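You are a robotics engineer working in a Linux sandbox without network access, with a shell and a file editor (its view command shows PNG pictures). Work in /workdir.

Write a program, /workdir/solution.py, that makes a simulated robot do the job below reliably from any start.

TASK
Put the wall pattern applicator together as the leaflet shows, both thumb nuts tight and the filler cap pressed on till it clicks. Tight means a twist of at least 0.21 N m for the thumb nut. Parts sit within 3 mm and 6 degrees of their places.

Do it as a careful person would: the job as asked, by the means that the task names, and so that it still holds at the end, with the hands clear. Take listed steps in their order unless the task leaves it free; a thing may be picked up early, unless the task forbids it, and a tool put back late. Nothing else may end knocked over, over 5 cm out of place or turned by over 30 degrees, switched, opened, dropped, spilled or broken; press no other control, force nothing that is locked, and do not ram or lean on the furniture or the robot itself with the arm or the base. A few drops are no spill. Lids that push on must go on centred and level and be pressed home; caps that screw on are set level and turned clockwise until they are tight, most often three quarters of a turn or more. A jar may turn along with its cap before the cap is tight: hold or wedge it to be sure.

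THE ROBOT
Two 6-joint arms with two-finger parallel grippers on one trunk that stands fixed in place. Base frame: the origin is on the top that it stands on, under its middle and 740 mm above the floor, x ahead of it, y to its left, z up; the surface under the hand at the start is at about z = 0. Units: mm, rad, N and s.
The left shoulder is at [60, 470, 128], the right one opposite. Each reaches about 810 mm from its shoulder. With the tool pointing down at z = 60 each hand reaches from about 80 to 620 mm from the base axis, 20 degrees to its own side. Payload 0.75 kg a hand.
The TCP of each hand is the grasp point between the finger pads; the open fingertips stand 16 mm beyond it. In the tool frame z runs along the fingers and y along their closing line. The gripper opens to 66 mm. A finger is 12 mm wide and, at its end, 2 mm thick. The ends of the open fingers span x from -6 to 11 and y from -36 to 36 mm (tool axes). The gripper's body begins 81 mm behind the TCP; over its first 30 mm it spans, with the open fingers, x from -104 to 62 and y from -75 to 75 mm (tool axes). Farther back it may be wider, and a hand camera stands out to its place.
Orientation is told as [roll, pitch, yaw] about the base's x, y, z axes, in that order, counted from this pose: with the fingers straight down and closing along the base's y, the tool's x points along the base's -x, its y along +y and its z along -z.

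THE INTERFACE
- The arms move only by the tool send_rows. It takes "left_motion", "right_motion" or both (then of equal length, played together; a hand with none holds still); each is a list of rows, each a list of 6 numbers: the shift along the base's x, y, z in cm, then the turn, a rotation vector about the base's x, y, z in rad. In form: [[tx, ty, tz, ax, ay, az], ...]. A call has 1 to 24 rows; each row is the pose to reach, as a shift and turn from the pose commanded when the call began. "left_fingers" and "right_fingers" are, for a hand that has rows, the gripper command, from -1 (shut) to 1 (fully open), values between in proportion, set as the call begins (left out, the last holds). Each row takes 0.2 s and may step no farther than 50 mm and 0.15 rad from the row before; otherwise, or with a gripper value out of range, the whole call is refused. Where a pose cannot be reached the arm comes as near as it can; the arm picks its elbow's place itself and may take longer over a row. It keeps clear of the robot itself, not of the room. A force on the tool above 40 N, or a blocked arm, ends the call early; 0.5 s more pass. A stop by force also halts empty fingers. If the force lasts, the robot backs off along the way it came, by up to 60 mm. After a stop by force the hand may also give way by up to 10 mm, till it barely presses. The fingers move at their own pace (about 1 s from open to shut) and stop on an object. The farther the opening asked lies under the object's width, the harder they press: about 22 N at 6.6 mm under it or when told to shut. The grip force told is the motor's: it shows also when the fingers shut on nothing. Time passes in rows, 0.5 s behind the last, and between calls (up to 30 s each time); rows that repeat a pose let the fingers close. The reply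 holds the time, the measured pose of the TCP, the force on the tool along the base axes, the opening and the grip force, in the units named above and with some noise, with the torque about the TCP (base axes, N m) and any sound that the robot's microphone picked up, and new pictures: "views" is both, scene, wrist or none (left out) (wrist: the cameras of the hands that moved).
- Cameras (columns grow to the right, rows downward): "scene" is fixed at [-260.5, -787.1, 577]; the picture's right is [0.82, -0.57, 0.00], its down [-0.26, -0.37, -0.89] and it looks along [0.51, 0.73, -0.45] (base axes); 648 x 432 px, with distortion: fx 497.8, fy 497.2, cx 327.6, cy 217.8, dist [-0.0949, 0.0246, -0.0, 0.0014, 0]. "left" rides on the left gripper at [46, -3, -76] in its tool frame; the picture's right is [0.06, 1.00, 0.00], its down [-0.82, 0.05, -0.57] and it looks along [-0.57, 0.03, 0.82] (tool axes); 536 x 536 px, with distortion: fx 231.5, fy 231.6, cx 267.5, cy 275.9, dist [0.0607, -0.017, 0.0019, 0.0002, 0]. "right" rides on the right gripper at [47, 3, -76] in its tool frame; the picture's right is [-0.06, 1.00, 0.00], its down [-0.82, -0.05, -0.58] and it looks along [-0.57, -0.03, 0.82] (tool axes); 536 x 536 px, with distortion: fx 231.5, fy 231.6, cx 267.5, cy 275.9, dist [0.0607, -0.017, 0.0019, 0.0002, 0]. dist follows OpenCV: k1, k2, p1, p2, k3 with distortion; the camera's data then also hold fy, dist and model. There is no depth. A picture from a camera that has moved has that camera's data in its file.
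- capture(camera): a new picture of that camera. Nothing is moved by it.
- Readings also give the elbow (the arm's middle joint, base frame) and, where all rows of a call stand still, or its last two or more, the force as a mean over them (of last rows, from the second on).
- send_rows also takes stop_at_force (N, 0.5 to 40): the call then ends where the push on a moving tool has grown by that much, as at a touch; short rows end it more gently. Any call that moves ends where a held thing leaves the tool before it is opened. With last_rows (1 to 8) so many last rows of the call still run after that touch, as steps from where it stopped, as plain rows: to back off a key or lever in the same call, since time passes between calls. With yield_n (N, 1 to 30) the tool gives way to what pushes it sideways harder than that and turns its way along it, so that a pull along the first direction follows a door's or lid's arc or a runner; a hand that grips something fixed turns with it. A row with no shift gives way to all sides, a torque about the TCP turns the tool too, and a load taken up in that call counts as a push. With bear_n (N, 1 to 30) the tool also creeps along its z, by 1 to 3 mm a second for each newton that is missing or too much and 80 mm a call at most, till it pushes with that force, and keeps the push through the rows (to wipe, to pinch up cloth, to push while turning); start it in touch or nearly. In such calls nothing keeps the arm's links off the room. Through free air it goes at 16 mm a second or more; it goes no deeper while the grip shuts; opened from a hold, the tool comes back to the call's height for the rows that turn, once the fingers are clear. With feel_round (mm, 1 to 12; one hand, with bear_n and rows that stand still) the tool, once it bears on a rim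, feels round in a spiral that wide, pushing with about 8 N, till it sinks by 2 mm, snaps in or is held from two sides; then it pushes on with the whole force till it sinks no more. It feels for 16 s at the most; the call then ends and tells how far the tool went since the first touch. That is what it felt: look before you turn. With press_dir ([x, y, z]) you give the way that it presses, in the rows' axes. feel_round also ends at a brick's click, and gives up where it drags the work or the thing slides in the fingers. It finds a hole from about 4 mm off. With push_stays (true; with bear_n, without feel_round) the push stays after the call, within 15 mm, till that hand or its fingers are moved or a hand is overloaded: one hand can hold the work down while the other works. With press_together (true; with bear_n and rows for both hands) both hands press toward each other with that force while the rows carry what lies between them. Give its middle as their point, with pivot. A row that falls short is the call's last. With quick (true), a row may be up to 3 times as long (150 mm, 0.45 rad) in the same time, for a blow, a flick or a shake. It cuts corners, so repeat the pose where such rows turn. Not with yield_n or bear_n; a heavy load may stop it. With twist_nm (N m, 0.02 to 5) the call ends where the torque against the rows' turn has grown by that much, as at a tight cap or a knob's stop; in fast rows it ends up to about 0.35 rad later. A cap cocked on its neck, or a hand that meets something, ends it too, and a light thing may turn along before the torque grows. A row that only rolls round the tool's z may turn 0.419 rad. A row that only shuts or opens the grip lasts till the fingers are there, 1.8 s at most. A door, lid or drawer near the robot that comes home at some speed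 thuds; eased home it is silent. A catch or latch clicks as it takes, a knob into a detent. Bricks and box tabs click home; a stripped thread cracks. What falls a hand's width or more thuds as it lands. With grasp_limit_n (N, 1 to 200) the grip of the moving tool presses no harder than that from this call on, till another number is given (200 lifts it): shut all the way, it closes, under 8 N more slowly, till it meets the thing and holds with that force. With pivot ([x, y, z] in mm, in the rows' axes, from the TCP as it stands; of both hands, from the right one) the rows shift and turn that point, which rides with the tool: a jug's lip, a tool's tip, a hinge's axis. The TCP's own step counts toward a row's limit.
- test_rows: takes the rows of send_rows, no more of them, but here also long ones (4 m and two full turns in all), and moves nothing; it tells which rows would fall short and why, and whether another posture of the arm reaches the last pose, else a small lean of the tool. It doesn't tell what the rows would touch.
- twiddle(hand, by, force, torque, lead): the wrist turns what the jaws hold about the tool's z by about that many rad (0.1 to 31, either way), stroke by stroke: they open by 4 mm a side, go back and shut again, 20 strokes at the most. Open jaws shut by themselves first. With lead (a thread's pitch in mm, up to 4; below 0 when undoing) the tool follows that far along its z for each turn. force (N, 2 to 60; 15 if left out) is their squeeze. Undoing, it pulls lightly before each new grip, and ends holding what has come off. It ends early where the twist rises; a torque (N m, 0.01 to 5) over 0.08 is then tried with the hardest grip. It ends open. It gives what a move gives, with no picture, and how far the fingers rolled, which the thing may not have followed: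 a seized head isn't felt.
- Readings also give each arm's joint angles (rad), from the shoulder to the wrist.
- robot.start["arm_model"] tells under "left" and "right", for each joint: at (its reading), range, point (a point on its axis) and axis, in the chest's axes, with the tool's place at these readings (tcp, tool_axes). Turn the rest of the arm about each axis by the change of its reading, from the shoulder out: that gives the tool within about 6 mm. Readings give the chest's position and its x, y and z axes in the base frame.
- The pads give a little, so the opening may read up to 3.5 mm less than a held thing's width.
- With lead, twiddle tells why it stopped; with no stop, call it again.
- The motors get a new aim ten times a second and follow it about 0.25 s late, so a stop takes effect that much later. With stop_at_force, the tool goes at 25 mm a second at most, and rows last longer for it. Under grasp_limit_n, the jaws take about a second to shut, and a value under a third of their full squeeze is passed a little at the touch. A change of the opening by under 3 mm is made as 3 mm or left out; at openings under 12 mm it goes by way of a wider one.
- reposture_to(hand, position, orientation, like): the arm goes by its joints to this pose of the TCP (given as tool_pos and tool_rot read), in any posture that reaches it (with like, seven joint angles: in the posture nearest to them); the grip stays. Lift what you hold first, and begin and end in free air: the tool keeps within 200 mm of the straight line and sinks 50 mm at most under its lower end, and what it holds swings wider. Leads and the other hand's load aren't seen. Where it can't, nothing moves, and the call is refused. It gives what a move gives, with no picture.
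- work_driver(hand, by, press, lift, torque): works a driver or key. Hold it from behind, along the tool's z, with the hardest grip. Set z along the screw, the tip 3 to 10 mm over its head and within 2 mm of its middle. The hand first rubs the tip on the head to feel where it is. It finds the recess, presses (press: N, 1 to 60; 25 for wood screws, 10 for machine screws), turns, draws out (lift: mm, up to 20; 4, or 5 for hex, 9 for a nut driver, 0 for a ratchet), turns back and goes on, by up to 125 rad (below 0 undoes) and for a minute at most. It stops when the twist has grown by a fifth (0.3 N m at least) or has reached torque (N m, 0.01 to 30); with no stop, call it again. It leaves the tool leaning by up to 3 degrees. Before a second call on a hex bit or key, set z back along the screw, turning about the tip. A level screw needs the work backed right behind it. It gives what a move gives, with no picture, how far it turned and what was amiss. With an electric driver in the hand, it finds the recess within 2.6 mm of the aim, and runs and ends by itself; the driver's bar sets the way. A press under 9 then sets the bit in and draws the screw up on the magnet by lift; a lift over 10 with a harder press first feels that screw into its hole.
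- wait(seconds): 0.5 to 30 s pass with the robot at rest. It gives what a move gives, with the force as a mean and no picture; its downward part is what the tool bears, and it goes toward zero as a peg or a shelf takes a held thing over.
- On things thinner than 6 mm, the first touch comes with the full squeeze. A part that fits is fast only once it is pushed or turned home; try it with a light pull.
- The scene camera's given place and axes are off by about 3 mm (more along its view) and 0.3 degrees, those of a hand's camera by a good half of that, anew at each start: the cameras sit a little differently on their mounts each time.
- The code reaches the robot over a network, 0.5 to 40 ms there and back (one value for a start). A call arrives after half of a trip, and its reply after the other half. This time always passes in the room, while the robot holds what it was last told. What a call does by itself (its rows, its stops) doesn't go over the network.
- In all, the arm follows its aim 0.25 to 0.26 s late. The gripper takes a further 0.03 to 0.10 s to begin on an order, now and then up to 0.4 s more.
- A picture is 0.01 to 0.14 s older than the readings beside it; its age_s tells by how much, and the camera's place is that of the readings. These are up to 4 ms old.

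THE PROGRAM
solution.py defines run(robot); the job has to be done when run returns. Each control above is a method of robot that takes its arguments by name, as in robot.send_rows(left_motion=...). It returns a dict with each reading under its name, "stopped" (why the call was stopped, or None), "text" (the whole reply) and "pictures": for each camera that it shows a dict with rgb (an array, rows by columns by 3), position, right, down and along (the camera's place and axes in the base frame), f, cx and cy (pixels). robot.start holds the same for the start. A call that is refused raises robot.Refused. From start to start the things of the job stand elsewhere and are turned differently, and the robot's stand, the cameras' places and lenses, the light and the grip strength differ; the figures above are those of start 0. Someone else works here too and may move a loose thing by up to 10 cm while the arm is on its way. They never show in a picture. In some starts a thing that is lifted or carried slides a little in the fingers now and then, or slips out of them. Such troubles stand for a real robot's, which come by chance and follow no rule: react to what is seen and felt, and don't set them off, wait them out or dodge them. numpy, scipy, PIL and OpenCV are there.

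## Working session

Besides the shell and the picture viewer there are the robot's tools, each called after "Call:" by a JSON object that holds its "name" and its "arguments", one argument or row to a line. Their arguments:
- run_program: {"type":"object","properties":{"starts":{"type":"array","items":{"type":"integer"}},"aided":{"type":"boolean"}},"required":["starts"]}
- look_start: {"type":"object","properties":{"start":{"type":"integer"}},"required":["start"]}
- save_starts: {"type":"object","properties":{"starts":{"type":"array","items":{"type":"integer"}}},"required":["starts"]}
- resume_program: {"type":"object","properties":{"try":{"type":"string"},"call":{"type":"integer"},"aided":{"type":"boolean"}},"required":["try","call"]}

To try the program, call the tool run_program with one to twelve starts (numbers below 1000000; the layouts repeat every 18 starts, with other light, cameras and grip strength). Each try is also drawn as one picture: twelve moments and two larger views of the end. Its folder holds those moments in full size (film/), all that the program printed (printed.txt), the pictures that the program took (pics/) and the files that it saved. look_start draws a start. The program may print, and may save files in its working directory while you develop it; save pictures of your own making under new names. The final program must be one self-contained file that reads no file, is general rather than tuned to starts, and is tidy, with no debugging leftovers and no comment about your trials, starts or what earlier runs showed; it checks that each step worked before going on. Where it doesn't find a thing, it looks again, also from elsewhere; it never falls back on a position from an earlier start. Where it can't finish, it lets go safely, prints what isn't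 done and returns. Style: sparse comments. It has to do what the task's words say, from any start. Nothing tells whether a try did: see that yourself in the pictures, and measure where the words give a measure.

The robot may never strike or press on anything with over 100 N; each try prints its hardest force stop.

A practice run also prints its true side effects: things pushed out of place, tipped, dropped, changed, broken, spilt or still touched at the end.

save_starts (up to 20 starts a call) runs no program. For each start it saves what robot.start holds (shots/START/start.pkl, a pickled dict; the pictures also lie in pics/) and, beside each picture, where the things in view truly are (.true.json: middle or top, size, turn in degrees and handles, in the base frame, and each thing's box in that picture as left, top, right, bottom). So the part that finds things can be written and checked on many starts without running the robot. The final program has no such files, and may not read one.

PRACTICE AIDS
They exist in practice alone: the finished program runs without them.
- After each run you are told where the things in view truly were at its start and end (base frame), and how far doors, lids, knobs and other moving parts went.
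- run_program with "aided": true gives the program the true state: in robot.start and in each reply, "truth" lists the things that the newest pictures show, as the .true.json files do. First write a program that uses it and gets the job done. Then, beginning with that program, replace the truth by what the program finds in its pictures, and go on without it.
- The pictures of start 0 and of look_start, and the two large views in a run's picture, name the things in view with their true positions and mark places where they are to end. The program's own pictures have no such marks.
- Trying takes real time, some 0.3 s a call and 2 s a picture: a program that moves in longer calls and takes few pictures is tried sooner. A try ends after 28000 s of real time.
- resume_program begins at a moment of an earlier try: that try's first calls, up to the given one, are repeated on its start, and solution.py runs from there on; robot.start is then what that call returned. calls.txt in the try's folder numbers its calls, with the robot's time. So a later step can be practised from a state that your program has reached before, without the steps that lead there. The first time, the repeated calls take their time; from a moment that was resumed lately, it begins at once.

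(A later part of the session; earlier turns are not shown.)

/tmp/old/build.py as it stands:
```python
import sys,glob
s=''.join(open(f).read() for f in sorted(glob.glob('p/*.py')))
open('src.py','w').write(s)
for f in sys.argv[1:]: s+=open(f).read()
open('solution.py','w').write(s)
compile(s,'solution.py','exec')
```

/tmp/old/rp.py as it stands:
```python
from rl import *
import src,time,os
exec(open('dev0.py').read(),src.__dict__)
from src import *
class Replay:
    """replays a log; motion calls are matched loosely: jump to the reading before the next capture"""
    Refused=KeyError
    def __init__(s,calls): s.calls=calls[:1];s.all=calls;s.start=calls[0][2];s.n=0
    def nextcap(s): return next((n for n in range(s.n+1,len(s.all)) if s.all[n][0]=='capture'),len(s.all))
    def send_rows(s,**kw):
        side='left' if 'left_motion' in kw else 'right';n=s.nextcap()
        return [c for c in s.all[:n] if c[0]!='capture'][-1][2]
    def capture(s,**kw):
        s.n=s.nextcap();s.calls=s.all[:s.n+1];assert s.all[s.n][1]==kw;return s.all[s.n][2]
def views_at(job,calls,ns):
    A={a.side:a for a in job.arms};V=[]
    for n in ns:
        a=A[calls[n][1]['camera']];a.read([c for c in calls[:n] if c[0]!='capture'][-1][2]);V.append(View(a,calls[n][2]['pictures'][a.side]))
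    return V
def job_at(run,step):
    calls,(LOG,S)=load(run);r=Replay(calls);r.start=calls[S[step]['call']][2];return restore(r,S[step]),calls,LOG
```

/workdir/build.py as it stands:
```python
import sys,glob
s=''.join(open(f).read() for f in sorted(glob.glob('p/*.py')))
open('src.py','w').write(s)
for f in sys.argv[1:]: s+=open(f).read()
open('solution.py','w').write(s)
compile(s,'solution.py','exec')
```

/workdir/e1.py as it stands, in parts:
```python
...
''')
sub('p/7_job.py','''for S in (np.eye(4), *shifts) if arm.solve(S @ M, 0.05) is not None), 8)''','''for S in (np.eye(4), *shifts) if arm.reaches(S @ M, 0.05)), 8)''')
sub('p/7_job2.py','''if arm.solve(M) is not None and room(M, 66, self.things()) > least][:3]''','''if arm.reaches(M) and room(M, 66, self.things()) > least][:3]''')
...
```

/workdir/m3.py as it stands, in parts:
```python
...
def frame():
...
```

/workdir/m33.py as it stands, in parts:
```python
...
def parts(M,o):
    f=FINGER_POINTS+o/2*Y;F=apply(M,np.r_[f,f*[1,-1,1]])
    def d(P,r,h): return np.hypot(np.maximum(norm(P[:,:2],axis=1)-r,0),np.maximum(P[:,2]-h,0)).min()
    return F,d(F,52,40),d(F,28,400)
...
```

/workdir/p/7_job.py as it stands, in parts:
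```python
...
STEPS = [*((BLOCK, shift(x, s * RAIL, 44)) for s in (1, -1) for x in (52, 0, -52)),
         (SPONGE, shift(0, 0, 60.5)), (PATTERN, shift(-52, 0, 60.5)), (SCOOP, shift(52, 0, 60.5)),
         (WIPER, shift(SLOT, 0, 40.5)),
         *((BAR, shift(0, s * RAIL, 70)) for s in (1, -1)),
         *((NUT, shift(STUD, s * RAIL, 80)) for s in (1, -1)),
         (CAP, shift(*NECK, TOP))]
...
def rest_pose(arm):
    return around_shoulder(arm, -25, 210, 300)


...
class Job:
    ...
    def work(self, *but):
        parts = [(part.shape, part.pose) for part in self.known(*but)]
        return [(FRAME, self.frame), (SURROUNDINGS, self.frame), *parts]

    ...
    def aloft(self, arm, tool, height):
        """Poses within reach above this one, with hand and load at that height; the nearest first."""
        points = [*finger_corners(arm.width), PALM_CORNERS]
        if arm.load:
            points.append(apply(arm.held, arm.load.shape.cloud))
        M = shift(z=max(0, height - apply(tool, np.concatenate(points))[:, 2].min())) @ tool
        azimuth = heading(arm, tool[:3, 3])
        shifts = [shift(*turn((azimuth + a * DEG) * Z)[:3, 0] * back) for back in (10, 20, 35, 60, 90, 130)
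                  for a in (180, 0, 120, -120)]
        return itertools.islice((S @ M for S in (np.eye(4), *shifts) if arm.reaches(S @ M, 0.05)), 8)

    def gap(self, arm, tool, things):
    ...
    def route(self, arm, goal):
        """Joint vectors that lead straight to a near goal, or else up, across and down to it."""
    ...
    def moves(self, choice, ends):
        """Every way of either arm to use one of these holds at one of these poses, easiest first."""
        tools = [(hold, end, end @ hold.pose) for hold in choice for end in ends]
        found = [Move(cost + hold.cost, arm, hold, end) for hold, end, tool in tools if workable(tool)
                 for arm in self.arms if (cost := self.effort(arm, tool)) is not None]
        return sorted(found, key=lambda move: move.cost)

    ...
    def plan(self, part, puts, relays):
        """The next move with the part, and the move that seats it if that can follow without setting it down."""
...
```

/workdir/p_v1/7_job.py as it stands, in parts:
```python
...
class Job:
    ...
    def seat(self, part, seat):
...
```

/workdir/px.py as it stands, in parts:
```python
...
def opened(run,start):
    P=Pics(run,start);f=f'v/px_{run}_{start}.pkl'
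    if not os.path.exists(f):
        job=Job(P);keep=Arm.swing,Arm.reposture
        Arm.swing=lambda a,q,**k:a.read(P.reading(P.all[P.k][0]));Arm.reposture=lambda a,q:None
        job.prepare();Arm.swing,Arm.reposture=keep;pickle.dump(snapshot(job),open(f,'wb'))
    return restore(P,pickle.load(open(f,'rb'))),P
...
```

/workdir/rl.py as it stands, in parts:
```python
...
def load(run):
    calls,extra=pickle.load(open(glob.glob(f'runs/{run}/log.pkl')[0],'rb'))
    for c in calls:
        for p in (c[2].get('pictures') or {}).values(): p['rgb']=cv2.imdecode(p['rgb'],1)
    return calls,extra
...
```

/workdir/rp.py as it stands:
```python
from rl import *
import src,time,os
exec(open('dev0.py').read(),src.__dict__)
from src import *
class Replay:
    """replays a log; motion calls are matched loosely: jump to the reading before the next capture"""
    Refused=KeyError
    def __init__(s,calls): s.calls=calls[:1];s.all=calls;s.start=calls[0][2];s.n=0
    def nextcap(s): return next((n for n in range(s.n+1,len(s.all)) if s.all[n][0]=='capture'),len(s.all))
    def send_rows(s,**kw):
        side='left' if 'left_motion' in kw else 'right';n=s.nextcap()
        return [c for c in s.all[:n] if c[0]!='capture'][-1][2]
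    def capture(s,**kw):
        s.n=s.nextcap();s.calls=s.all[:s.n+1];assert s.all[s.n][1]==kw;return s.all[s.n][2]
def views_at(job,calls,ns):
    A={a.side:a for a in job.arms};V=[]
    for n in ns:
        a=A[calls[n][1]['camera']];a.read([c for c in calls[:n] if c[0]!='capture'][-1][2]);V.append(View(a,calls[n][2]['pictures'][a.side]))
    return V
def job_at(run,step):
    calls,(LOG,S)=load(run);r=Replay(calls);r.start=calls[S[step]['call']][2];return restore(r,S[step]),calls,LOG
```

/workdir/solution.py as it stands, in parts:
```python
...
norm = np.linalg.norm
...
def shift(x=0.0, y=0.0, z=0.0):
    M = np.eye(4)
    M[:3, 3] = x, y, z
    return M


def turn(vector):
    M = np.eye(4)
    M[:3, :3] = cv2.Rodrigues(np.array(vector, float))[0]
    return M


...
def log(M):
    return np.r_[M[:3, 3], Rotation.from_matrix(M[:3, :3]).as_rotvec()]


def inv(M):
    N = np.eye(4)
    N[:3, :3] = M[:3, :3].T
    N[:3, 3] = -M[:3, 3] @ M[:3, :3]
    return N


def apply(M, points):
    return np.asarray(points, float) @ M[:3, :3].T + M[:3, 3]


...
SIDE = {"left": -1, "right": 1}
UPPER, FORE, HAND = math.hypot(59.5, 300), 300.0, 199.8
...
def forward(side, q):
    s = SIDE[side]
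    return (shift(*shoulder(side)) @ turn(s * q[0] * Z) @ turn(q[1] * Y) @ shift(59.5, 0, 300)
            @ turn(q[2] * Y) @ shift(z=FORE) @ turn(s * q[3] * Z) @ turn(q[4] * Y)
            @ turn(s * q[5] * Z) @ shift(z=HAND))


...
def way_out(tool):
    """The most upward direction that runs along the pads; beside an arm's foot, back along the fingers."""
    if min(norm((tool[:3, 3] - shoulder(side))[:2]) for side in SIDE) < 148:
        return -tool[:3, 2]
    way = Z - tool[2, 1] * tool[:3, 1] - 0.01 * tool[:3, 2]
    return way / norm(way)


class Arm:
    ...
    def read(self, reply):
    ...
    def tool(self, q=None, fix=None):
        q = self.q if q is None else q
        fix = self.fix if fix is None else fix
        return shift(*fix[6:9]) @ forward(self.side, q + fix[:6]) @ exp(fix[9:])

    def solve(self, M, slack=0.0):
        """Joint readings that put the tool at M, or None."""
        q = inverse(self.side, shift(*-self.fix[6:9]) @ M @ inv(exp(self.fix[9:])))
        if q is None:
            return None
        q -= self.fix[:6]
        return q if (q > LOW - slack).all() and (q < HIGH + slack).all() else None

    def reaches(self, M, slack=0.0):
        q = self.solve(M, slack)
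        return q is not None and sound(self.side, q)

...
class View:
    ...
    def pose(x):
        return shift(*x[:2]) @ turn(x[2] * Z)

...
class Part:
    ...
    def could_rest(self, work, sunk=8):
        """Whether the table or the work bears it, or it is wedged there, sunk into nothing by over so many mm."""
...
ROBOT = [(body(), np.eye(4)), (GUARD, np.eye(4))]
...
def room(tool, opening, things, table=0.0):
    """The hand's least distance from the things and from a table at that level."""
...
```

View /workdir/runs/049_start5015/film.png

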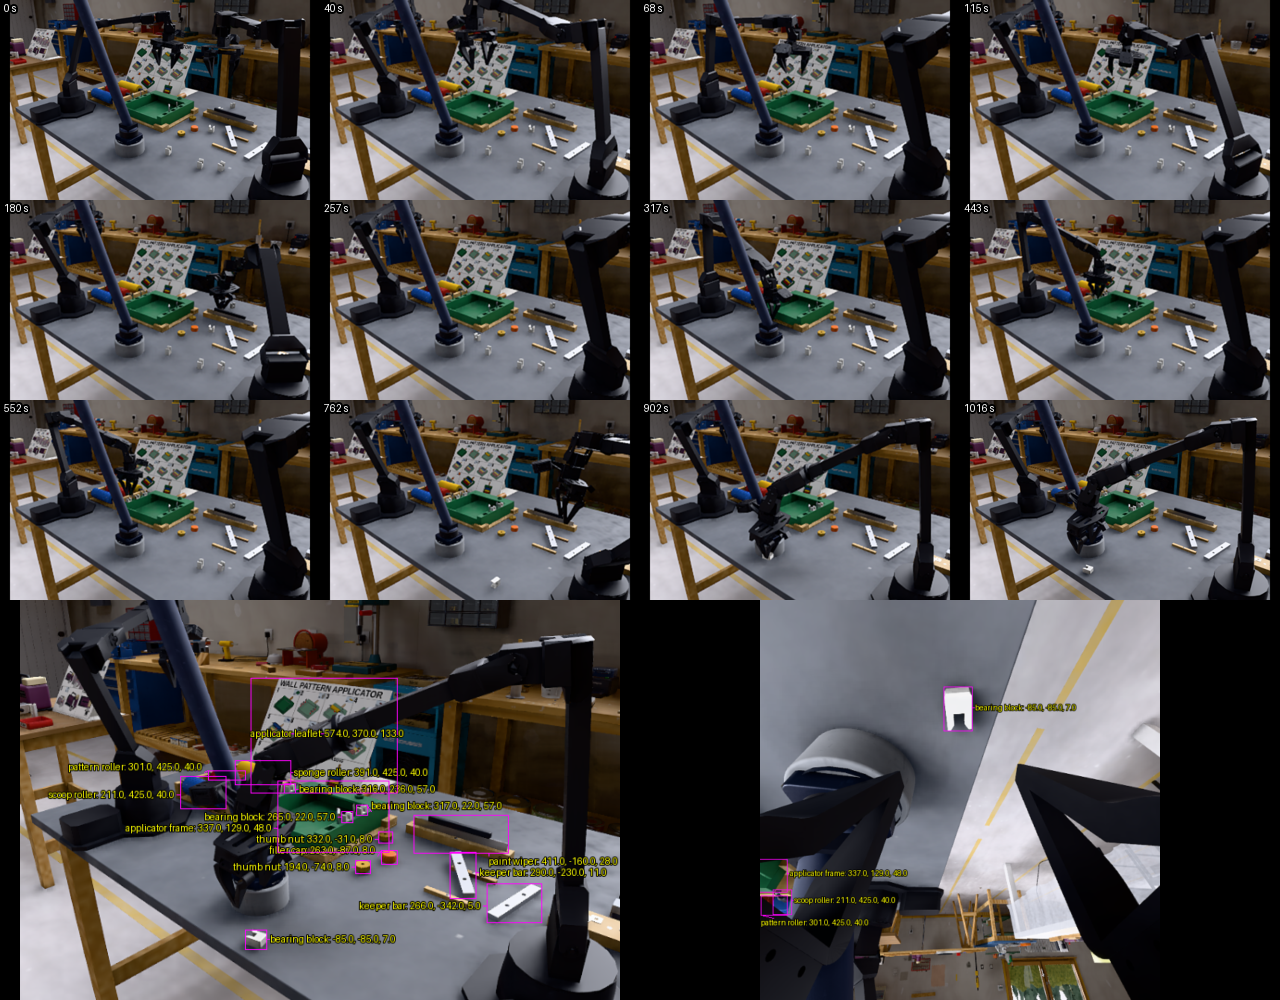

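```bash
cd /workdir && cat rl.py; cat > z8.py <<'E'
from rp import *
calls,(LOG,S)=load('049_start5015')
for n in [*range(28,33),*range(50,62),*range(94,106)]:
    name,kw,r=calls[n]
    if name=='capture': continue
    rows=kw.get('right_motion',[[0]*6])
    t=[l for l in r['text'].split('\n') if not l.startswith(('left_','right_','chest','left j','right j','t:'))]
    print(n,len(rows),np.round(rows[-1],2),np.round(r['right_tool_pos']),np.round(r['right_joint angles'],2)[[0,1,3,4,5,6]],round(r['right_gripper_width']),' | '.join(t)[:260])
E
python3 z8.py; sed -n 100,157p solution.py; sed -n 173,204p solution.py; sed -n 263,346p solution.py
```

```text
import pickle,cv2,numpy as np,glob
from mont import mont
np.set_printoptions(precision=2,suppress=True,linewidth=190)
def load(run):
    calls,extra=pickle.load(open(glob.glob(f'runs/{run}/log.pkl')[0],'rb'))
    for c in calls:
        for p in (c[2].get('pictures') or {}).values(): p['rgb']=cv2.imdecode(p['rgb'],1)
    return calls,extra
def pictures(calls): return [(i,c[1]['camera'],c[2]['pictures'][c[1]['camera']]) for i,c in enumerate(calls) if c[0]=='capture']
28 1 [0. 0. 0. 0. 0. 0.] [ -33. -224.   16.] [1.41 0.08 2.52 0.98 0.91 0.74] 13 
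29 5 [ 0.13  0.57  3.05  0.02  0.   -0.01] [ -33. -223.   42.] [ 1.41 -0.02  2.5   0.92  0.97  0.85] 13 
30 24 [13.53 14.51  9.13  1.41 -0.67  1.05] [  -1. -167.  130.] [ 1.3  -0.16  2.3   0.89  1.13  0.38] 0 stopped in row 12 (right hand): the held thing left the tool; the commanded pose is now the measured one
31 1 [0. 0. 0. 0. 0. 0.] [  -1. -167.  130.] [ 1.3  -0.16  2.3   0.89  1.13  0.38] 0 
32 1 [0. 0. 0. 0. 0. 0.] [  -1. -167.  130.] [ 1.3  -0.16  2.3   0.89  1.13  0.38] 8 
50 3 [-0.    0.   -0.13  0.    0.    0.  ] [-85. -90.  19.] [ 1.94  0.26  1.99 -0.02  0.7   0.2 ] 36 
51 1 [0. 0. 0. 0. 0. 0.] [-85. -90.  19.] [ 1.94  0.26  1.99 -0.01  0.7   0.2 ] 19 
52 5 [-0.22  0.63  3.7   0.03  0.02 -0.  ] [-86. -90.  44.] [ 1.94  0.21  1.96 -0.01  0.78  0.19] 19 
53 24 [38.78 -3.8   7.13 -0.04 -0.01 -0.76] [-87. -90.  95.] [ 1.94  0.13  1.87 -0.    0.95  0.19] 19 right hand out of reach, approached as far as the arm can: row 3 (row 3: the arm would meet the robot's body; short by 12.0 mm and 0.0 rad)
54 1 [0. 0. 0. 0. 0. 0.] [-87. -90.  95.] [ 1.94  0.13  1.87 -0.    0.95  0.19] 19 
55 6 [ 0.1   0.14  4.23  0.01  0.01 -0.  ] [-87. -90.  95.] [ 1.94  0.13  1.87 -0.    0.95  0.19] 19 right hand out of reach, approached as far as the arm can: row 1 (row 1: the arm would meet the robot's body; short by 17.0 mm and 0.017 rad)
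56 24 [41.12  0.66 -5.42 -0.01 -0.01 -0.77] [-87. -89.  96.] [ 1.94  0.13  1.87 -0.    0.95  0.19] 19 right hand out of reach, approached as far as the arm can: row 1 (row 1: the arm would meet the robot's body; short by 22.0 mm and 0.017 rad)
57 22 [35.06 -5.37 -6.26 -0.02 -0.01 -0.77] [-87. -89.  96.] [ 1.94  0.13  1.87 -0.    0.95  0.19] 19 right hand out of reach, approached as far as the arm can: row 1 (row 1: the arm would meet the robot's body; short by 23.0 mm and 0.017 rad)
58 11 [ 0.52 -0.19 -6.37 -0.01 -0.02  0.  ] [-87. -89.  96.] [ 1.94  0.13  1.87 -0.    0.95  0.19] 19 right hand out of reach, approached as far as the arm can: row 1 (row 1: the arm would meet the robot's body; short by 23.0 mm and 0.017 rad)
59 4 [ 0.    0.   -0.25  0.    0.    0.  ] [-88. -88.  97.] [ 1.94  0.13  1.87 -0.    0.95  0.19] 19 
60 4 [ 0.    0.   -0.25  0.    0.    0.  ] [-88. -87.  97.] [ 1.94  0.13  1.87 -0.    0.94  0.19] 19 
61 4 [ 0.    0.   -0.25  0.    0.    0.  ] [-88. -86.  97.] [ 1.94  0.13  1.87 -0.    0.93  0.19] 19 
94 4 [ 0.    0.   -0.25  0.    0.    0.  ] [-88. -84.  20.] [ 1.94  0.26  1.98 -0.    0.68  0.19] 19 
95 4 [ 0.    0.   -0.25  0.    0.    0.  ] [-88. -83.  20.] [ 1.94  0.26  1.98 -0.    0.67  0.19] 19 
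96 1 [-0.19  0.69  1.6   0.03  0.01 -0.  ] [-89. -84.  20.] [1.94 0.26 1.98 0.   0.67 0.19] 19 
97 1 [0. 0. 0. 0. 0. 0.] [-89. -83.  20.] [ 1.94  0.26  1.98 -0.01  0.67  0.19] 32 
98 5 [0.08 0.37 3.71 0.02 0.   0.  ] [-88. -79.  56.] [ 1.93  0.2   1.94 -0.    0.77  0.18] 32 
99 14 [ 2.24 -7.7  11.93  0.15 -0.09  0.46] [-89. -78.  87.] [ 1.94  0.15  1.89 -0.    0.86  0.18] 66 right hand out of reach, approached as far as the arm can: row 2 (row 2: the arm would meet the robot's body; short by 21.0 mm and 0.0 rad)
100 24 [-4.87 -4.48  7.1   0.11  0.14 -1.93] [-90. -77.  88.] [ 1.94  0.15  1.89 -0.    0.85  0.18] 66 right hand out of reach, approached as far as the arm can: row 1 (row 1: the arm would meet the robot's body; short by 27.0 mm and 0.017 rad)
101 19 [-3.18 -7.12 10.69  0.04  0.1  -1.1 ] [-90. -76.  88.] [ 1.94  0.15  1.89 -0.    0.85  0.18] 66 right hand out of reach, approached as far as the arm can: row 1 (row 1: the arm would meet the robot's body; short by 25.0 mm and 0.017 rad)
102 24 [ 38.23 -31.47  16.67  -0.15   0.07  -1.5 ] [-90. -76.  88.] [ 1.93  0.15  1.89 -0.    0.85  0.18] 66 right hand out of reach, approached as far as the arm can: row 1 (row 1: the arm would meet the robot's body; short by 26.0 mm and 0.017 rad)
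103 1 [0. 0. 0. 0. 0. 0.] [-90. -76.  89.] [ 1.93  0.15  1.89 -0.    0.85  0.18] 66 
104 1 [0. 0. 0. 0. 0. 0.] [-90. -76.  89.] [ 1.93  0.15  1.89 -0.    0.85  0.18] 66 
105 6 [ 0.14  0.22  4.25  0.01  0.01 -0.  ] [-90. -76.  89.] [ 1.93  0.14  1.89 -0.    0.85  0.18] 66 right hand out of reach, approached as far as the arm can: row 1 (row 1: the arm would meet the robot's body; short by 17.0 mm and 0.017 rad)
def inverse(side, M):
    s = SIDE[side]
    x, y, z = M[:3, 3] - HAND * M[:3, 2] - shoulder(side)
    cos = (x * x + y * y + z * z - UPPER ** 2 - FORE ** 2) / (2 * UPPER * FORE)
    if abs(cos) > 1:
        return None
    bend, waist = math.acos(cos), math.atan2(y, x)
    lift = math.atan2(math.hypot(x, y), z) - math.atan2(FORE * math.sin(bend), UPPER + FORE * cos)
    ca, sa, cb, sb = math.cos(waist), math.sin(waist), math.cos(lift + bend), math.sin(lift + bend)
    W = np.array([[ca * cb, sa * cb, -sb], [-sa, ca, 0], [ca * sb, sa * sb, cb]]) @ M[:3, :3]
    return np.array([s * waist, lift - CRANK, bend + CRANK, s * math.atan2(W[1, 2], W[0, 2]),
                     math.acos(min(1, max(-1, W[2, 2]))), s * math.atan2(W[2, 1], -W[2, 0])])


def levers(q):
    """How far the upper arm, the forearm and the hand each reach out."""
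    pitch = q[1] + q[2]
    return np.array([UPPER * math.sin(q[1] + CRANK), FORE * math.sin(pitch),
                     HAND * (math.sin(pitch) * math.cos(q[4]) + math.cos(pitch) * math.cos(q[3]) * math.sin(q[4]))])


def sound(side, q):
    """Whether the elbow is still bent and the forearm keeps off the trunk."""
    foot, way = shoulder(side)[:2], np.array([math.cos(q[0]), SIDE[side] * math.sin(q[0])])
    return q[2] > 0.45 and norm(foot + min(-foot @ way, levers(q)[:2].sum()) * way) > 62


def ordinary(side, q):
    """Whether the hand hangs low and the joints keep away from where the robot would pick another posture."""
    tool = forward(side, q)
    return sound(side, q) and tool[2, 2] < -0.45 and tool[2, 3] < 420 and levers(q)[:2].sum() > 90


def sag(q):
    """How far each joint's aim has to lead it to bear the arm's weight."""
    upper, fore, hand = levers(q)
    return -1e-5 * np.array([0, 6.4 * upper + 2.9 * fore + 1.1 * hand, 3.6 * fore + 1.7 * hand, 0, 3.3 * hand, 0])


def friction(q):
    """Half of each joint's dead band; it grows with the load on the joint."""
    upper, fore, _ = levers(q)
    return 1e-3 * np.array([5.2, 1.5 + 0.023 * max(upper + fore, 150), 1.3 + 0.026 * max(fore, 120), 2.5, 2.0, 3.0])


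# ---------------------------------------------------------------- one arm

HOP = [(9, 2), (16, 6), (16, 6), (11, 3), (7, 0), (3, 0), (1, 0), (0, 0), (0, 0), (0, 0)]


def way_out(tool):
    """The most upward direction that runs along the pads; beside an arm's foot, back along the fingers."""
    if min(norm((tool[:3, 3] - shoulder(side))[:2]) for side in SIDE) < 148:
        return -tool[:3, 2]
    way = Z - tool[2, 1] * tool[:3, 1] - 0.01 * tool[:3, 2]
    return way / norm(way)


    def read(self, reply):
        side = self.side
        M = shift(*reply[side + "_tool_pos"])
        M[:3, :3] = Rotation.from_euler("xyz", reply[side + "_tool_rot"]).as_matrix()
        self.reading = M @ DOWN
        self.q = np.delete(reply[side + "_joint angles"], 2)
        finer = inverse(side, self.reading)
        if finer is not None and np.abs(finer - self.q).max() < 0.01:
            self.q = finer
        self.width = reply[side + "_gripper_width"]
        self.force = np.array(reply[side + "_contact_force"])
        self.stopped, self.text = reply["stopped"], reply["text"]
        if heard := re.search("heard:.*(snap|click|pop)", self.text):
            self.clicked = heard[1] != "pop"

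    def tool(self, q=None, fix=None):
        q = self.q if q is None else q
        fix = self.fix if fix is None else fix
        return shift(*fix[6:9]) @ forward(self.side, q + fix[:6]) @ exp(fix[9:])

    def solve(self, M, slack=0.0):
        """Joint readings that put the tool at M, or None."""
        q = inverse(self.side, shift(*-self.fix[6:9]) @ M @ inv(exp(self.fix[9:])))
        if q is None:
            return None
        q -= self.fix[:6]
        return q if (q > LOW - slack).all() and (q < HIGH + slack).all() else None

    def reaches(self, M, slack=0.0):
        q = self.solve(M, slack)
        return q is not None and sound(self.side, q)

        self.command = forward(self.side, aims[-1] + slid * (self.q - path[-1]) / min(max(self.checks, 1), 6))

    def paced(self, way, step):
        """Samples way(0..1) into rows of at most step mm that ease out at the end."""
        ts = np.linspace(0, 1, 13)
        poses = [self.tool(way(t)) for t in ts]
        gaps = [apart(a, b) for a, b in zip(poses, poses[1:])]
        run = np.r_[0, np.cumsum([max(d / step, a / 0.1) + 1e-9 for d, a in gaps])]
        ease = min(0.7, run[-1] / 2)
        marks = np.linspace(0, run[-1] - ease, math.ceil(run[-1] - ease) + 1)[1:]
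        return [way(t) for t in np.interp([*marks, run[-1] - 0.3 * ease, run[-1], run[-1]], run, ts)]

    def straight(self, start, goal, step=30):
        twist = log(goal @ inv(start))[3:]
        slack = np.max([np.full(6, 0.06), LOW - self.q, self.q - HIGH], 0) + 0.01

        def way(t):
            q = self.solve(placed(turn(t * twist) @ start, (1 - t) * start[:3, 3] + t * goal[:3, 3]), slack)
            if q is None:
                raise Trouble("out of reach")
            return q
        return self.paced(way, step)

    def line(self, goal, step=30, **options):
        self.follow(self.straight(self.tool(), goal, step), **options)

    def arc(self, start, goal):
        return self.paced(lambda t: start + t * (goal - start), 36)

    def swing(self, q, **options):
        self.follow(self.arc(self.q, q), **options)

    def reposture(self, q):
        """Goes to these very joints; rows could bend a straight elbow the wrong way."""
        M = forward(self.side, q)
        angles = Rotation.from_matrix((M @ DOWN)[:3, :3]).as_euler("xyz")
        with suppress(self.robot.Refused):
            self.read(self.robot.reposture_to(hand=self.side, position=M[:3, 3].tolist(), orientation=angles.tolist(),
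                                              like=np.insert(q, 2, 0).tolist()))
            self.command = M
            if self.stopped:
                self.rebase()

    def step(self, shifts, twist=(0, 0, 0), **options):
        """Rows as plain shifts of the commanded pose."""
        turned = placed(turn(twist) @ self.command, self.command[:3, 3])
        self.send([shift(*move) @ turned for move in shifts], **options)

    def slide(self, move, **options):
        n = min(20, 1 + int(norm(move) / 2.5))
        self.step([move * min(1, (k + 1) / n) for k in range(n + 2)], **options)

    def meets(self, way=Z):
        """Whether something pushes the tool that way by more than the joints' friction."""
        return self.force @ way > 18

    def lower(self, distance):
        """Goes down in short steps and stops at a resistance."""
        n = math.ceil(distance / 3.5)
        for _ in range(n):
            if not self.meets():
                self.slide(-distance / n * Z)

    def align(self, goal, at=(0, 0, 0), within=0.5, angle=0.02, tries=6):
        """Corrects the pose by hops that always end the same way, which leaves the joints' friction the same."""
        side = turn(heading(self, goal[:3, 3]) * Z)[:3, 1]
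        for k in range(tries):
            tool = self.tool()
            twist = log(goal @ inv(tool))[3:]
            miss = apply(goal, at) - apply(tool, at)
            if k and norm(miss * [1, 1, 0.3]) < within + 0.08 * k and (norm(twist) < angle or k > 3):
                break
            twist *= norm(twist) > 0.8 * angle and k in (1, 3)
            move = (0.7 if k > 1 else 1) * miss - np.cross(twist, tool[:3, :3] @ at) + 3 * (k == 0) * Z
            self.step([move + up * Z + aside * side for up, aside in HOP], twist)
            if self.meets():
                raise Trouble("something is in the way")
        return apply(self.tool(), at) - apply(goal, at)

    def withdraw(self, distance, way=None):
        tool = self.tool()
        goal = shift(*distance * (way_out(tool) if way is None else way)) @ tool
        self.line(tool @ shift(z=-distance) if self.solve(goal, 0.07) is None else goal, 12)
```

```bash
cd /workdir && python3 build.py && cp final_v4.py solution.py; grep -n "^PALM\|^FINGER " -A2 p/2_view.py | cut -c1-170; sed -n 89,99p solution.py; cat > z9.py <<'E'
from rp import *
def mast(p):
    a=np.array([0,0,95.]);d=np.array([-.37,0,1]);d/=norm(d);t=max(0,(p-a)@d);return norm(p-a-t*d)
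R=[]
for f in sorted(glob.glob('runs/0[234]*/log.pkl')):
    try: calls,_=pickle.load(open(f,'rb'))
    except Exception as e: continue
    for n,(name,kw,r) in enumerate(calls):
        for side in SIDE:
            if side+'_motion' in kw and name=='send_rows':
                q=np.delete(r[side+'_joint angles'],2);M=forward(side,q);w=apply(M,-HAND*Z)
                body="robot's body" in r['text']
                if mast(w)<150 or body: R.append((f.split('/')[1],n,side,body,mast(w),mast(apply(M,-130*Z)),room(M,r[side+'_gripper_width'],ROBOT[1:],-np.inf),w,M[:3,3]))
pickle.dump(R,open('v/mast.pkl','wb'))
seen=set()
for r in R:
    if r[3] and (r[0],tuple((r[8]/20).round())) not in seen: seen.add((r[0],tuple((r[8]/20).round())));print('BODY',r[0],r[1],r[2][0],'%.0f %.0f %.0f'%r[4:7],r[7].round(),r[8].round())
ok=sorted((r for r in R if not r[3]),key=lambda r:r[4]);seen=set()
for r in ok:
    if r[0] not in seen and len(seen)<16: seen.add(r[0]);print('ok',r[0],r[1],r[2][0],'%.0f %.0f %.0f'%r[4:7],r[7].round(),r[8].round())
E
time python3 z9.py | tail -60
```

```text
122:FINGER = np.array([(-1.4, 0, 16.6), (8.4, 0, 16.6), (8.4, 1.9, 16.6), (-1.4, 1.9, 16.6), (16.7, 20.3, -25),
123-                   (-16, 20.3, -25), (-27, 3, -55), (24, 3, -55), (24, 30, -60), (-27, 30, -60)])
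124-FINGER_SOLID = hull(FINGER)
--
126:PALM = [((-35, -75, -112), (25, 75, -75)), ((-105, -23, -128), (-35, 23, -80)),
127-        ((25, -12, -100), (53, 12, -52)), ((-40, -40, -235), (62, 40, -100))]
128:PALM_SOLIDS = [cuboid(*box) for box in PALM]
129:PALM_CORNERS = np.array([corner for box in PALM for corner in itertools.product(*zip(*box))], float)
130-
131-
def shoulder(side):
    return np.array([60.0, -470.0 * SIDE[side], 128.0])


def forward(side, q):
    s = SIDE[side]
    return (shift(*shoulder(side)) @ turn(s * q[0] * Z) @ turn(q[1] * Y) @ shift(59.5, 0, 300)
            @ turn(q[2] * Y) @ shift(z=FORE) @ turn(s * q[3] * Z) @ turn(q[4] * Y)
            @ turn(s * q[5] * Z) @ shift(z=HAND))


BODY 027_start214 319 r 684 638 inf [ 381. -498.  418.] [ 402. -301.  388.]
BODY 049_start5015 53 r 124 116 1 [ -74. -124.  291.] [-87. -90.  94.]
BODY 049_start5015 99 r 124 112 1 [ -72. -124.  281.] [-90. -78.  87.]
BODY 049_start5015 100 r 123 112 1 [ -73. -123.  282.] [-90. -76.  88.]
ok 042_start3015 1098 l 118 129 18 [ 93.  44. 160.] [ 84. 181.  14.]
ok 049_start5015 103 r 123 111 0 [ -72. -123.  282.] [-89. -76.  88.]
ok 043_start4002 188 l 139 135 16 [ 89. -28. 248.] [124. -89.  61.]
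ok 042_start3009 622 r 140 127 12 [   5. -132.  214.] [  29. -106.   17.]
ok 043_start4005 662 r 141 165 24 [105.  63. 176.] [161. 182.  26.]
ok 043_start4001 149 l 141 118 7 [ 96.  36. 227.] [96. 37. 27.]
ok 027_start214 248 r 142 116 -5 [ 69. -92. 221.] [ 34. -87.  24.]
ok 042_start3017 520 r 143 165 19 [ 85.  60. 240.] [222.  33.  97.]
ok 043_start4008 482 l 143 139 17 [ 21.  81. 380.] [ 91.  57. 194.]
ok 044_start4016 174 r 144 130 18 [105.  21. 223.] [122.  64.  28.]
ok 042_start3013 451 l 146 128 10 [ 81. -88. 215.] [ 85. -84.  15.]
ok 043_start4000 112 l 147 124 11 [107.  13. 226.] [111.   7.  27.]
real	0m16.932s
user	0m9.723s
sys	0m2.792s
```

```bash
cd /workdir && python3 - <<'E'
def sub(f,a,b):
    s=open(f).read();assert s.count(a)==1,(f,a,s.count(a));open(f,'w').write(s.replace(a,b))
sub('p/7_job.py','''        return itertools.islice((S @ M for S in (np.eye(4), *shifts) if arm.reaches(S @ M, 0.05)), 8)
''','''        poses = (S @ M for S in (np.eye(4), *shifts) if arm.reaches(S @ M, 0.05))
        return itertools.islice((up for up in poses if room(up, arm.width, ROBOT) > 3), 8)
''')
E
python3 build.py; cp final_v4.py solution.py; cat > z10.py <<'E'
"""routes from/to grips near the trunk and the arms' feet: old aloft against new"""
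from z3 import *
job,P=opened('046',int(sys.argv[1]));rng=np.random.default_rng(int(sys.argv[1]))
for p in job.parts[:6]: p.known=False
new=Job.aloft
def old(self,arm,tool,height):
    keep=src.room;src.room=lambda *a:99
    try: return iter(list(new(self,arm,tool,height)))
    finally: src.room=keep
for a in job.arms: a.q=a.solve(rest_pose(a))
part=job.parts[0];kind,seat=STEPS[0];puts=job.moves(kind.grips,[job.frame@seat@t for t in kind.twins]);tally={}
t0=time.time()
while time.time()-t0<400:
    if rng.random()<.7: r,a=rng.uniform(68,130),rng.uniform(-2.7,2.7);x,y=r*math.cos(a),r*math.sin(a)
    else: s=rng.choice([-1,1]);r,a=rng.uniform(125,175),rng.uniform(-.2,2);x,y=60+r*math.cos(a),s*(470-r*math.sin(a))
    part.pose=shift(x,y)@turn(rng.random()*6.3*Z)@kind.rests[rng.choice([0,0,1,2])];part.known=True;job.daring=0
    if x<job.frame[0,3]-375 or not part.could_rest(job.work(part),0.1): continue
    move,put=job.plan(part,puts,0)
    if not move: tally['no plan']=tally.get('no plan',0)+1;continue
    arm=move.arm;tool=part.pose@move.hold.pose;up=shift(*28*way_out(tool))@tool;res=[]
    for Job.aloft in old,new:
        out=[]
        for a,b,load in (rest_pose(arm),up,None),(up,shift(z=25)@move.end@move.hold.pose,part):
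            arm.q=arm.solve(a,.1);arm.load,arm.hold,arm.held,arm.width=load,move.hold,inv(move.hold.pose),move.hold.width+16*(not load)
            try: g=min(room(arm.tool(q),arm.width,ROBOT[1:],-np.inf) for q in job.route(arm,b));out.append('ok' if g>-.5 else 'HIT')
            except Trouble: out.append('none')
            except TypeError: out.append('?')
        res.append('/'.join(out))
    arm.load=None;arm.width=66;arm.q=arm.solve(rest_pose(arm));key=' -> '.join(res);tally[key]=tally.get(key,0)+1
    if res[1]!='ok/ok': print(round(x),round(y),arm.side,key,flush=True)
print(tally)
E
export OMP_NUM_THREADS=1; (python3 z10.py 5014 > v/z3a.txt 2>&1 &) ; python3 z10.py 5015; sleep 15; cat v/z3a.txt
```

```text
10 -69 right HIT/ok -> HIT/ok
19 -71 right HIT/ok -> HIT/ok
-110 60 right none/none -> ok/none
-81 -96 right HIT/HIT -> ok/none
{'HIT/ok -> HIT/ok': 2, 'ok/ok -> ok/ok': 173, 'ok/HIT -> ok/ok': 2, 'no plan': 32, 'HIT/HIT -> ok/ok': 14, 'HIT/none -> ok/ok': 1, 'HIT/ok -> ok/ok': 1, 'none/none -> ok/none': 1, 'HIT/HIT -> ok/none': 1}
41 -317 right HIT/ok -> HIT/ok
187 388 left HIT/ok -> HIT/ok
-44 -115 right HIT/none -> ok/none
{'ok/ok -> ok/ok': 233, 'no plan': 41, 'HIT/ok -> HIT/ok': 2, 'HIT/HIT -> ok/ok': 8, 'HIT/none -> ok/none': 1, 'ok/HIT -> ok/ok': 4}
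```

```bash
cd /workdir && python3 final.py && cp solution.py final_v5.py && python3 build.py dev0.py dev9.py
```

```text
2221 lines
```

Call:
{"name": "resume_program", "arguments": {
  "try": "046_start5015",
  "call": 391
}}

```text
start 5015: the program ran to its end; ended at 881 s after 64 calls; force stops 0; side effects: none; picture: runs/050_start5015/film.png
truly, at the start (base frame, mm): bearing block middle [66.0, -117.0, 13.0], turned 105.0 degrees; bearing block middle [567.0, -101.0, 13.0], turned -112.0 degrees; bearing block middle [100.0, -294.0, 13.0], turned -92.0 degrees; bearing block middle [477.0, -85.0, 13.0], turned -16.0 degrees; bearing block middle [71.0, -238.0, 13.0], turned -75.0 degrees; bearing block middle [293.0, -146.0, 13.0], turned 11.0 degrees; pattern roller middle [301.0, 425.0, 40.0], turned -90.0 degrees; sponge roller middle [391.0, 425.0, 40.0], turned -90.0 degrees; scoop roller middle [211.0, 425.0, 40.0], turned -90.0 degrees; keeper bar middle [290.0, -230.0, 11.0], turned -53.0 degrees; keeper bar middle [266.0, -342.0, 5.0], turned -100.0 degrees; paint wiper middle [411.0, -160.0, 28.0], turned -90.0 degrees; thumb nut middle [194.0, -74.0, 8.0], turned -141.0 degrees; thumb nut middle [332.0, -31.0, 8.0], turned -133.0 degrees; filler cap middle [263.0, -87.0, 8.0], turned -73.0 degrees; applicator frame middle [337.0, 130.0, 48.0], turned -90.0 degrees
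truly, at the end (base frame, mm): bearing block middle [213.0, 236.0, 57.0], turned -90.0 degrees; bearing block middle [317.0, 22.0, 57.0], turned 90.0 degrees; bearing block middle [213.0, 23.0, 57.0], turned -90.0 degrees; bearing block middle [316.0, 236.0, 57.0], turned 90.0 degrees; bearing block middle [265.0, 22.0, 57.0], turned -90.0 degrees; bearing block middle [265.0, 236.0, 57.0], turned 90.0 degrees; pattern roller middle [301.0, 425.0, 40.0], turned -90.0 degrees; sponge roller middle [391.0, 425.0, 40.0], turned -90.0 degrees; scoop roller middle [211.0, 425.0, 40.0], turned -90.0 degrees; keeper bar middle [290.0, -230.0, 11.0], turned -53.0 degrees; keeper bar middle [266.0, -342.0, 5.0], turned -100.0 degrees; paint wiper middle [411.0, -160.0, 28.0], turned -90.0 degrees; thumb nut middle [194.0, -74.0, 8.0], turned -141.0 degrees; thumb nut middle [332.0, -31.0, 8.0], turned -133.0 degrees; filler cap middle [263.0, -87.0, 8.0], turned -73.0 degrees; concealed hinge middle [232.0, -537.0, 26.0], turned -90.0 degrees
sixth block seated
```

```bash
cd /workdir && head -3 runs/049_start5015/calls.txt; grep -n " capture" runs/049_start5015/calls.txt | tail -14; wc -l runs/049_start5015/calls.txt
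```

```text
1 4.0 s send_rows
2 7.7 s send_rows
3 9.2 s send_rows
376:376 721.3 s capture
378:378 722.9 s capture
393:393 751.4 s capture
395:395 756.3 s capture
398:398 764.3 s capture
400:400 778.6 s capture
402:402 780.2 s capture
405:405 791.6 s capture
407:407 793.2 s capture
425:425 829.1 s capture
427:427 834.0 s capture
430:430 841.9 s capture
432:432 855.5 s capture
434:434 857.1 s capture
588 runs/049_start5015/calls.txt
```

Call:
{"name": "resume_program", "arguments": {
  "try": "049_start5015",
  "call": 423
}}

```text
start 5015: the program ran to its end; ended at 2647 s after 706 calls; force stops 0; side effects: none; picture: runs/051_start5015/film.png
truly, at the start (base frame, mm): bearing block middle [66.0, -117.0, 13.0], turned 105.0 degrees; bearing block middle [567.0, -101.0, 13.0], turned -112.0 degrees; bearing block middle [100.0, -294.0, 13.0], turned -92.0 degrees; bearing block middle [477.0, -85.0, 13.0], turned -16.0 degrees; bearing block middle [71.0, -238.0, 13.0], turned -75.0 degrees; bearing block middle [293.0, -146.0, 13.0], turned 11.0 degrees; pattern roller middle [301.0, 425.0, 40.0], turned -90.0 degrees; sponge roller middle [391.0, 425.0, 40.0], turned -90.0 degrees; scoop roller middle [211.0, 425.0, 40.0], turned -90.0 degrees; keeper bar middle [290.0, -230.0, 11.0], turned -53.0 degrees; keeper bar middle [266.0, -342.0, 5.0], turned -100.0 degrees; paint wiper middle [411.0, -160.0, 28.0], turned -90.0 degrees; thumb nut middle [194.0, -74.0, 8.0], turned -141.0 degrees; thumb nut middle [332.0, -31.0, 8.0], turned -133.0 degrees; filler cap middle [263.0, -87.0, 8.0], turned -73.0 degrees; applicator frame middle [337.0, 130.0, 48.0], turned -90.0 degrees
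truly, at the end (base frame, mm): bearing block middle [213.0, 236.0, 57.0], turned -90.0 degrees; bearing block middle [317.0, 22.0, 57.0], turned 90.0 degrees; bearing block middle [50.0, -29.0, 13.0], turned -144.0 degrees; bearing block middle [316.0, 236.0, 57.0], turned 90.0 degrees; bearing block middle [265.0, 22.0, 57.0], turned -90.0 degrees; bearing block middle [265.0, 236.0, 57.0], turned 90.0 degrees; pattern roller middle [301.0, 425.0, 40.0], turned -90.0 degrees; sponge roller middle [391.0, 425.0, 40.0], turned -90.0 degrees; scoop roller middle [211.0, 425.0, 40.0], turned -90.0 degrees; keeper bar middle [290.0, -230.0, 11.0], turned -53.0 degrees; keeper bar middle [266.0, -342.0, 5.0], turned -100.0 degrees; paint wiper middle [411.0, -160.0, 28.0], turned -90.0 degrees; thumb nut middle [194.0, -74.0, 8.0], turned -141.0 degrees; thumb nut middle [332.0, -31.0, 8.0], turned -133.0 degrees; filler cap middle [263.0, -87.0, 8.0], turned -73.0 degrees; concealed hinge middle [232.0, -537.0, 26.0], turned -90.0 degrees
Trying the bearing block again: it is not where it was
Trying the bearing block again: it is not where it was
Trying the bearing block again: it is not where it was
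Trying the bearing block again: it is not where it was
Trying the bearing block again: the grip missed
Trying the bearing block again: it is not where it was
Trying the bearing block again: it is not where it was
Trying the bearing block again: it is not where it was
Trying the bearing block again: there is no way to hold it
Trying the bearing block again: it is not where it was
Trying the bearing block again: it is not where it was
Trying the bearing block again: it is not where it was
Trying the bearing block again: it is not where it was
Trying the bearing block again: it is not where it was
Trying the bearing block again: it is not where it was
FAILED it is not where it was
```

```bash
cd /workdir && cp final_v5.py solution.py && wc -l solution.py && ls runs | tail -8 && ls runs/051_start5015
```

```text
2221 solution.py
048_start6004
048_start6005
048_start6006
048_start6007
048_start6008
049_start5015
050_start5015
051_start5015
calls.txt
film
film.png
log.pkl
log.txt
pics
printed.txt
solution.py
```

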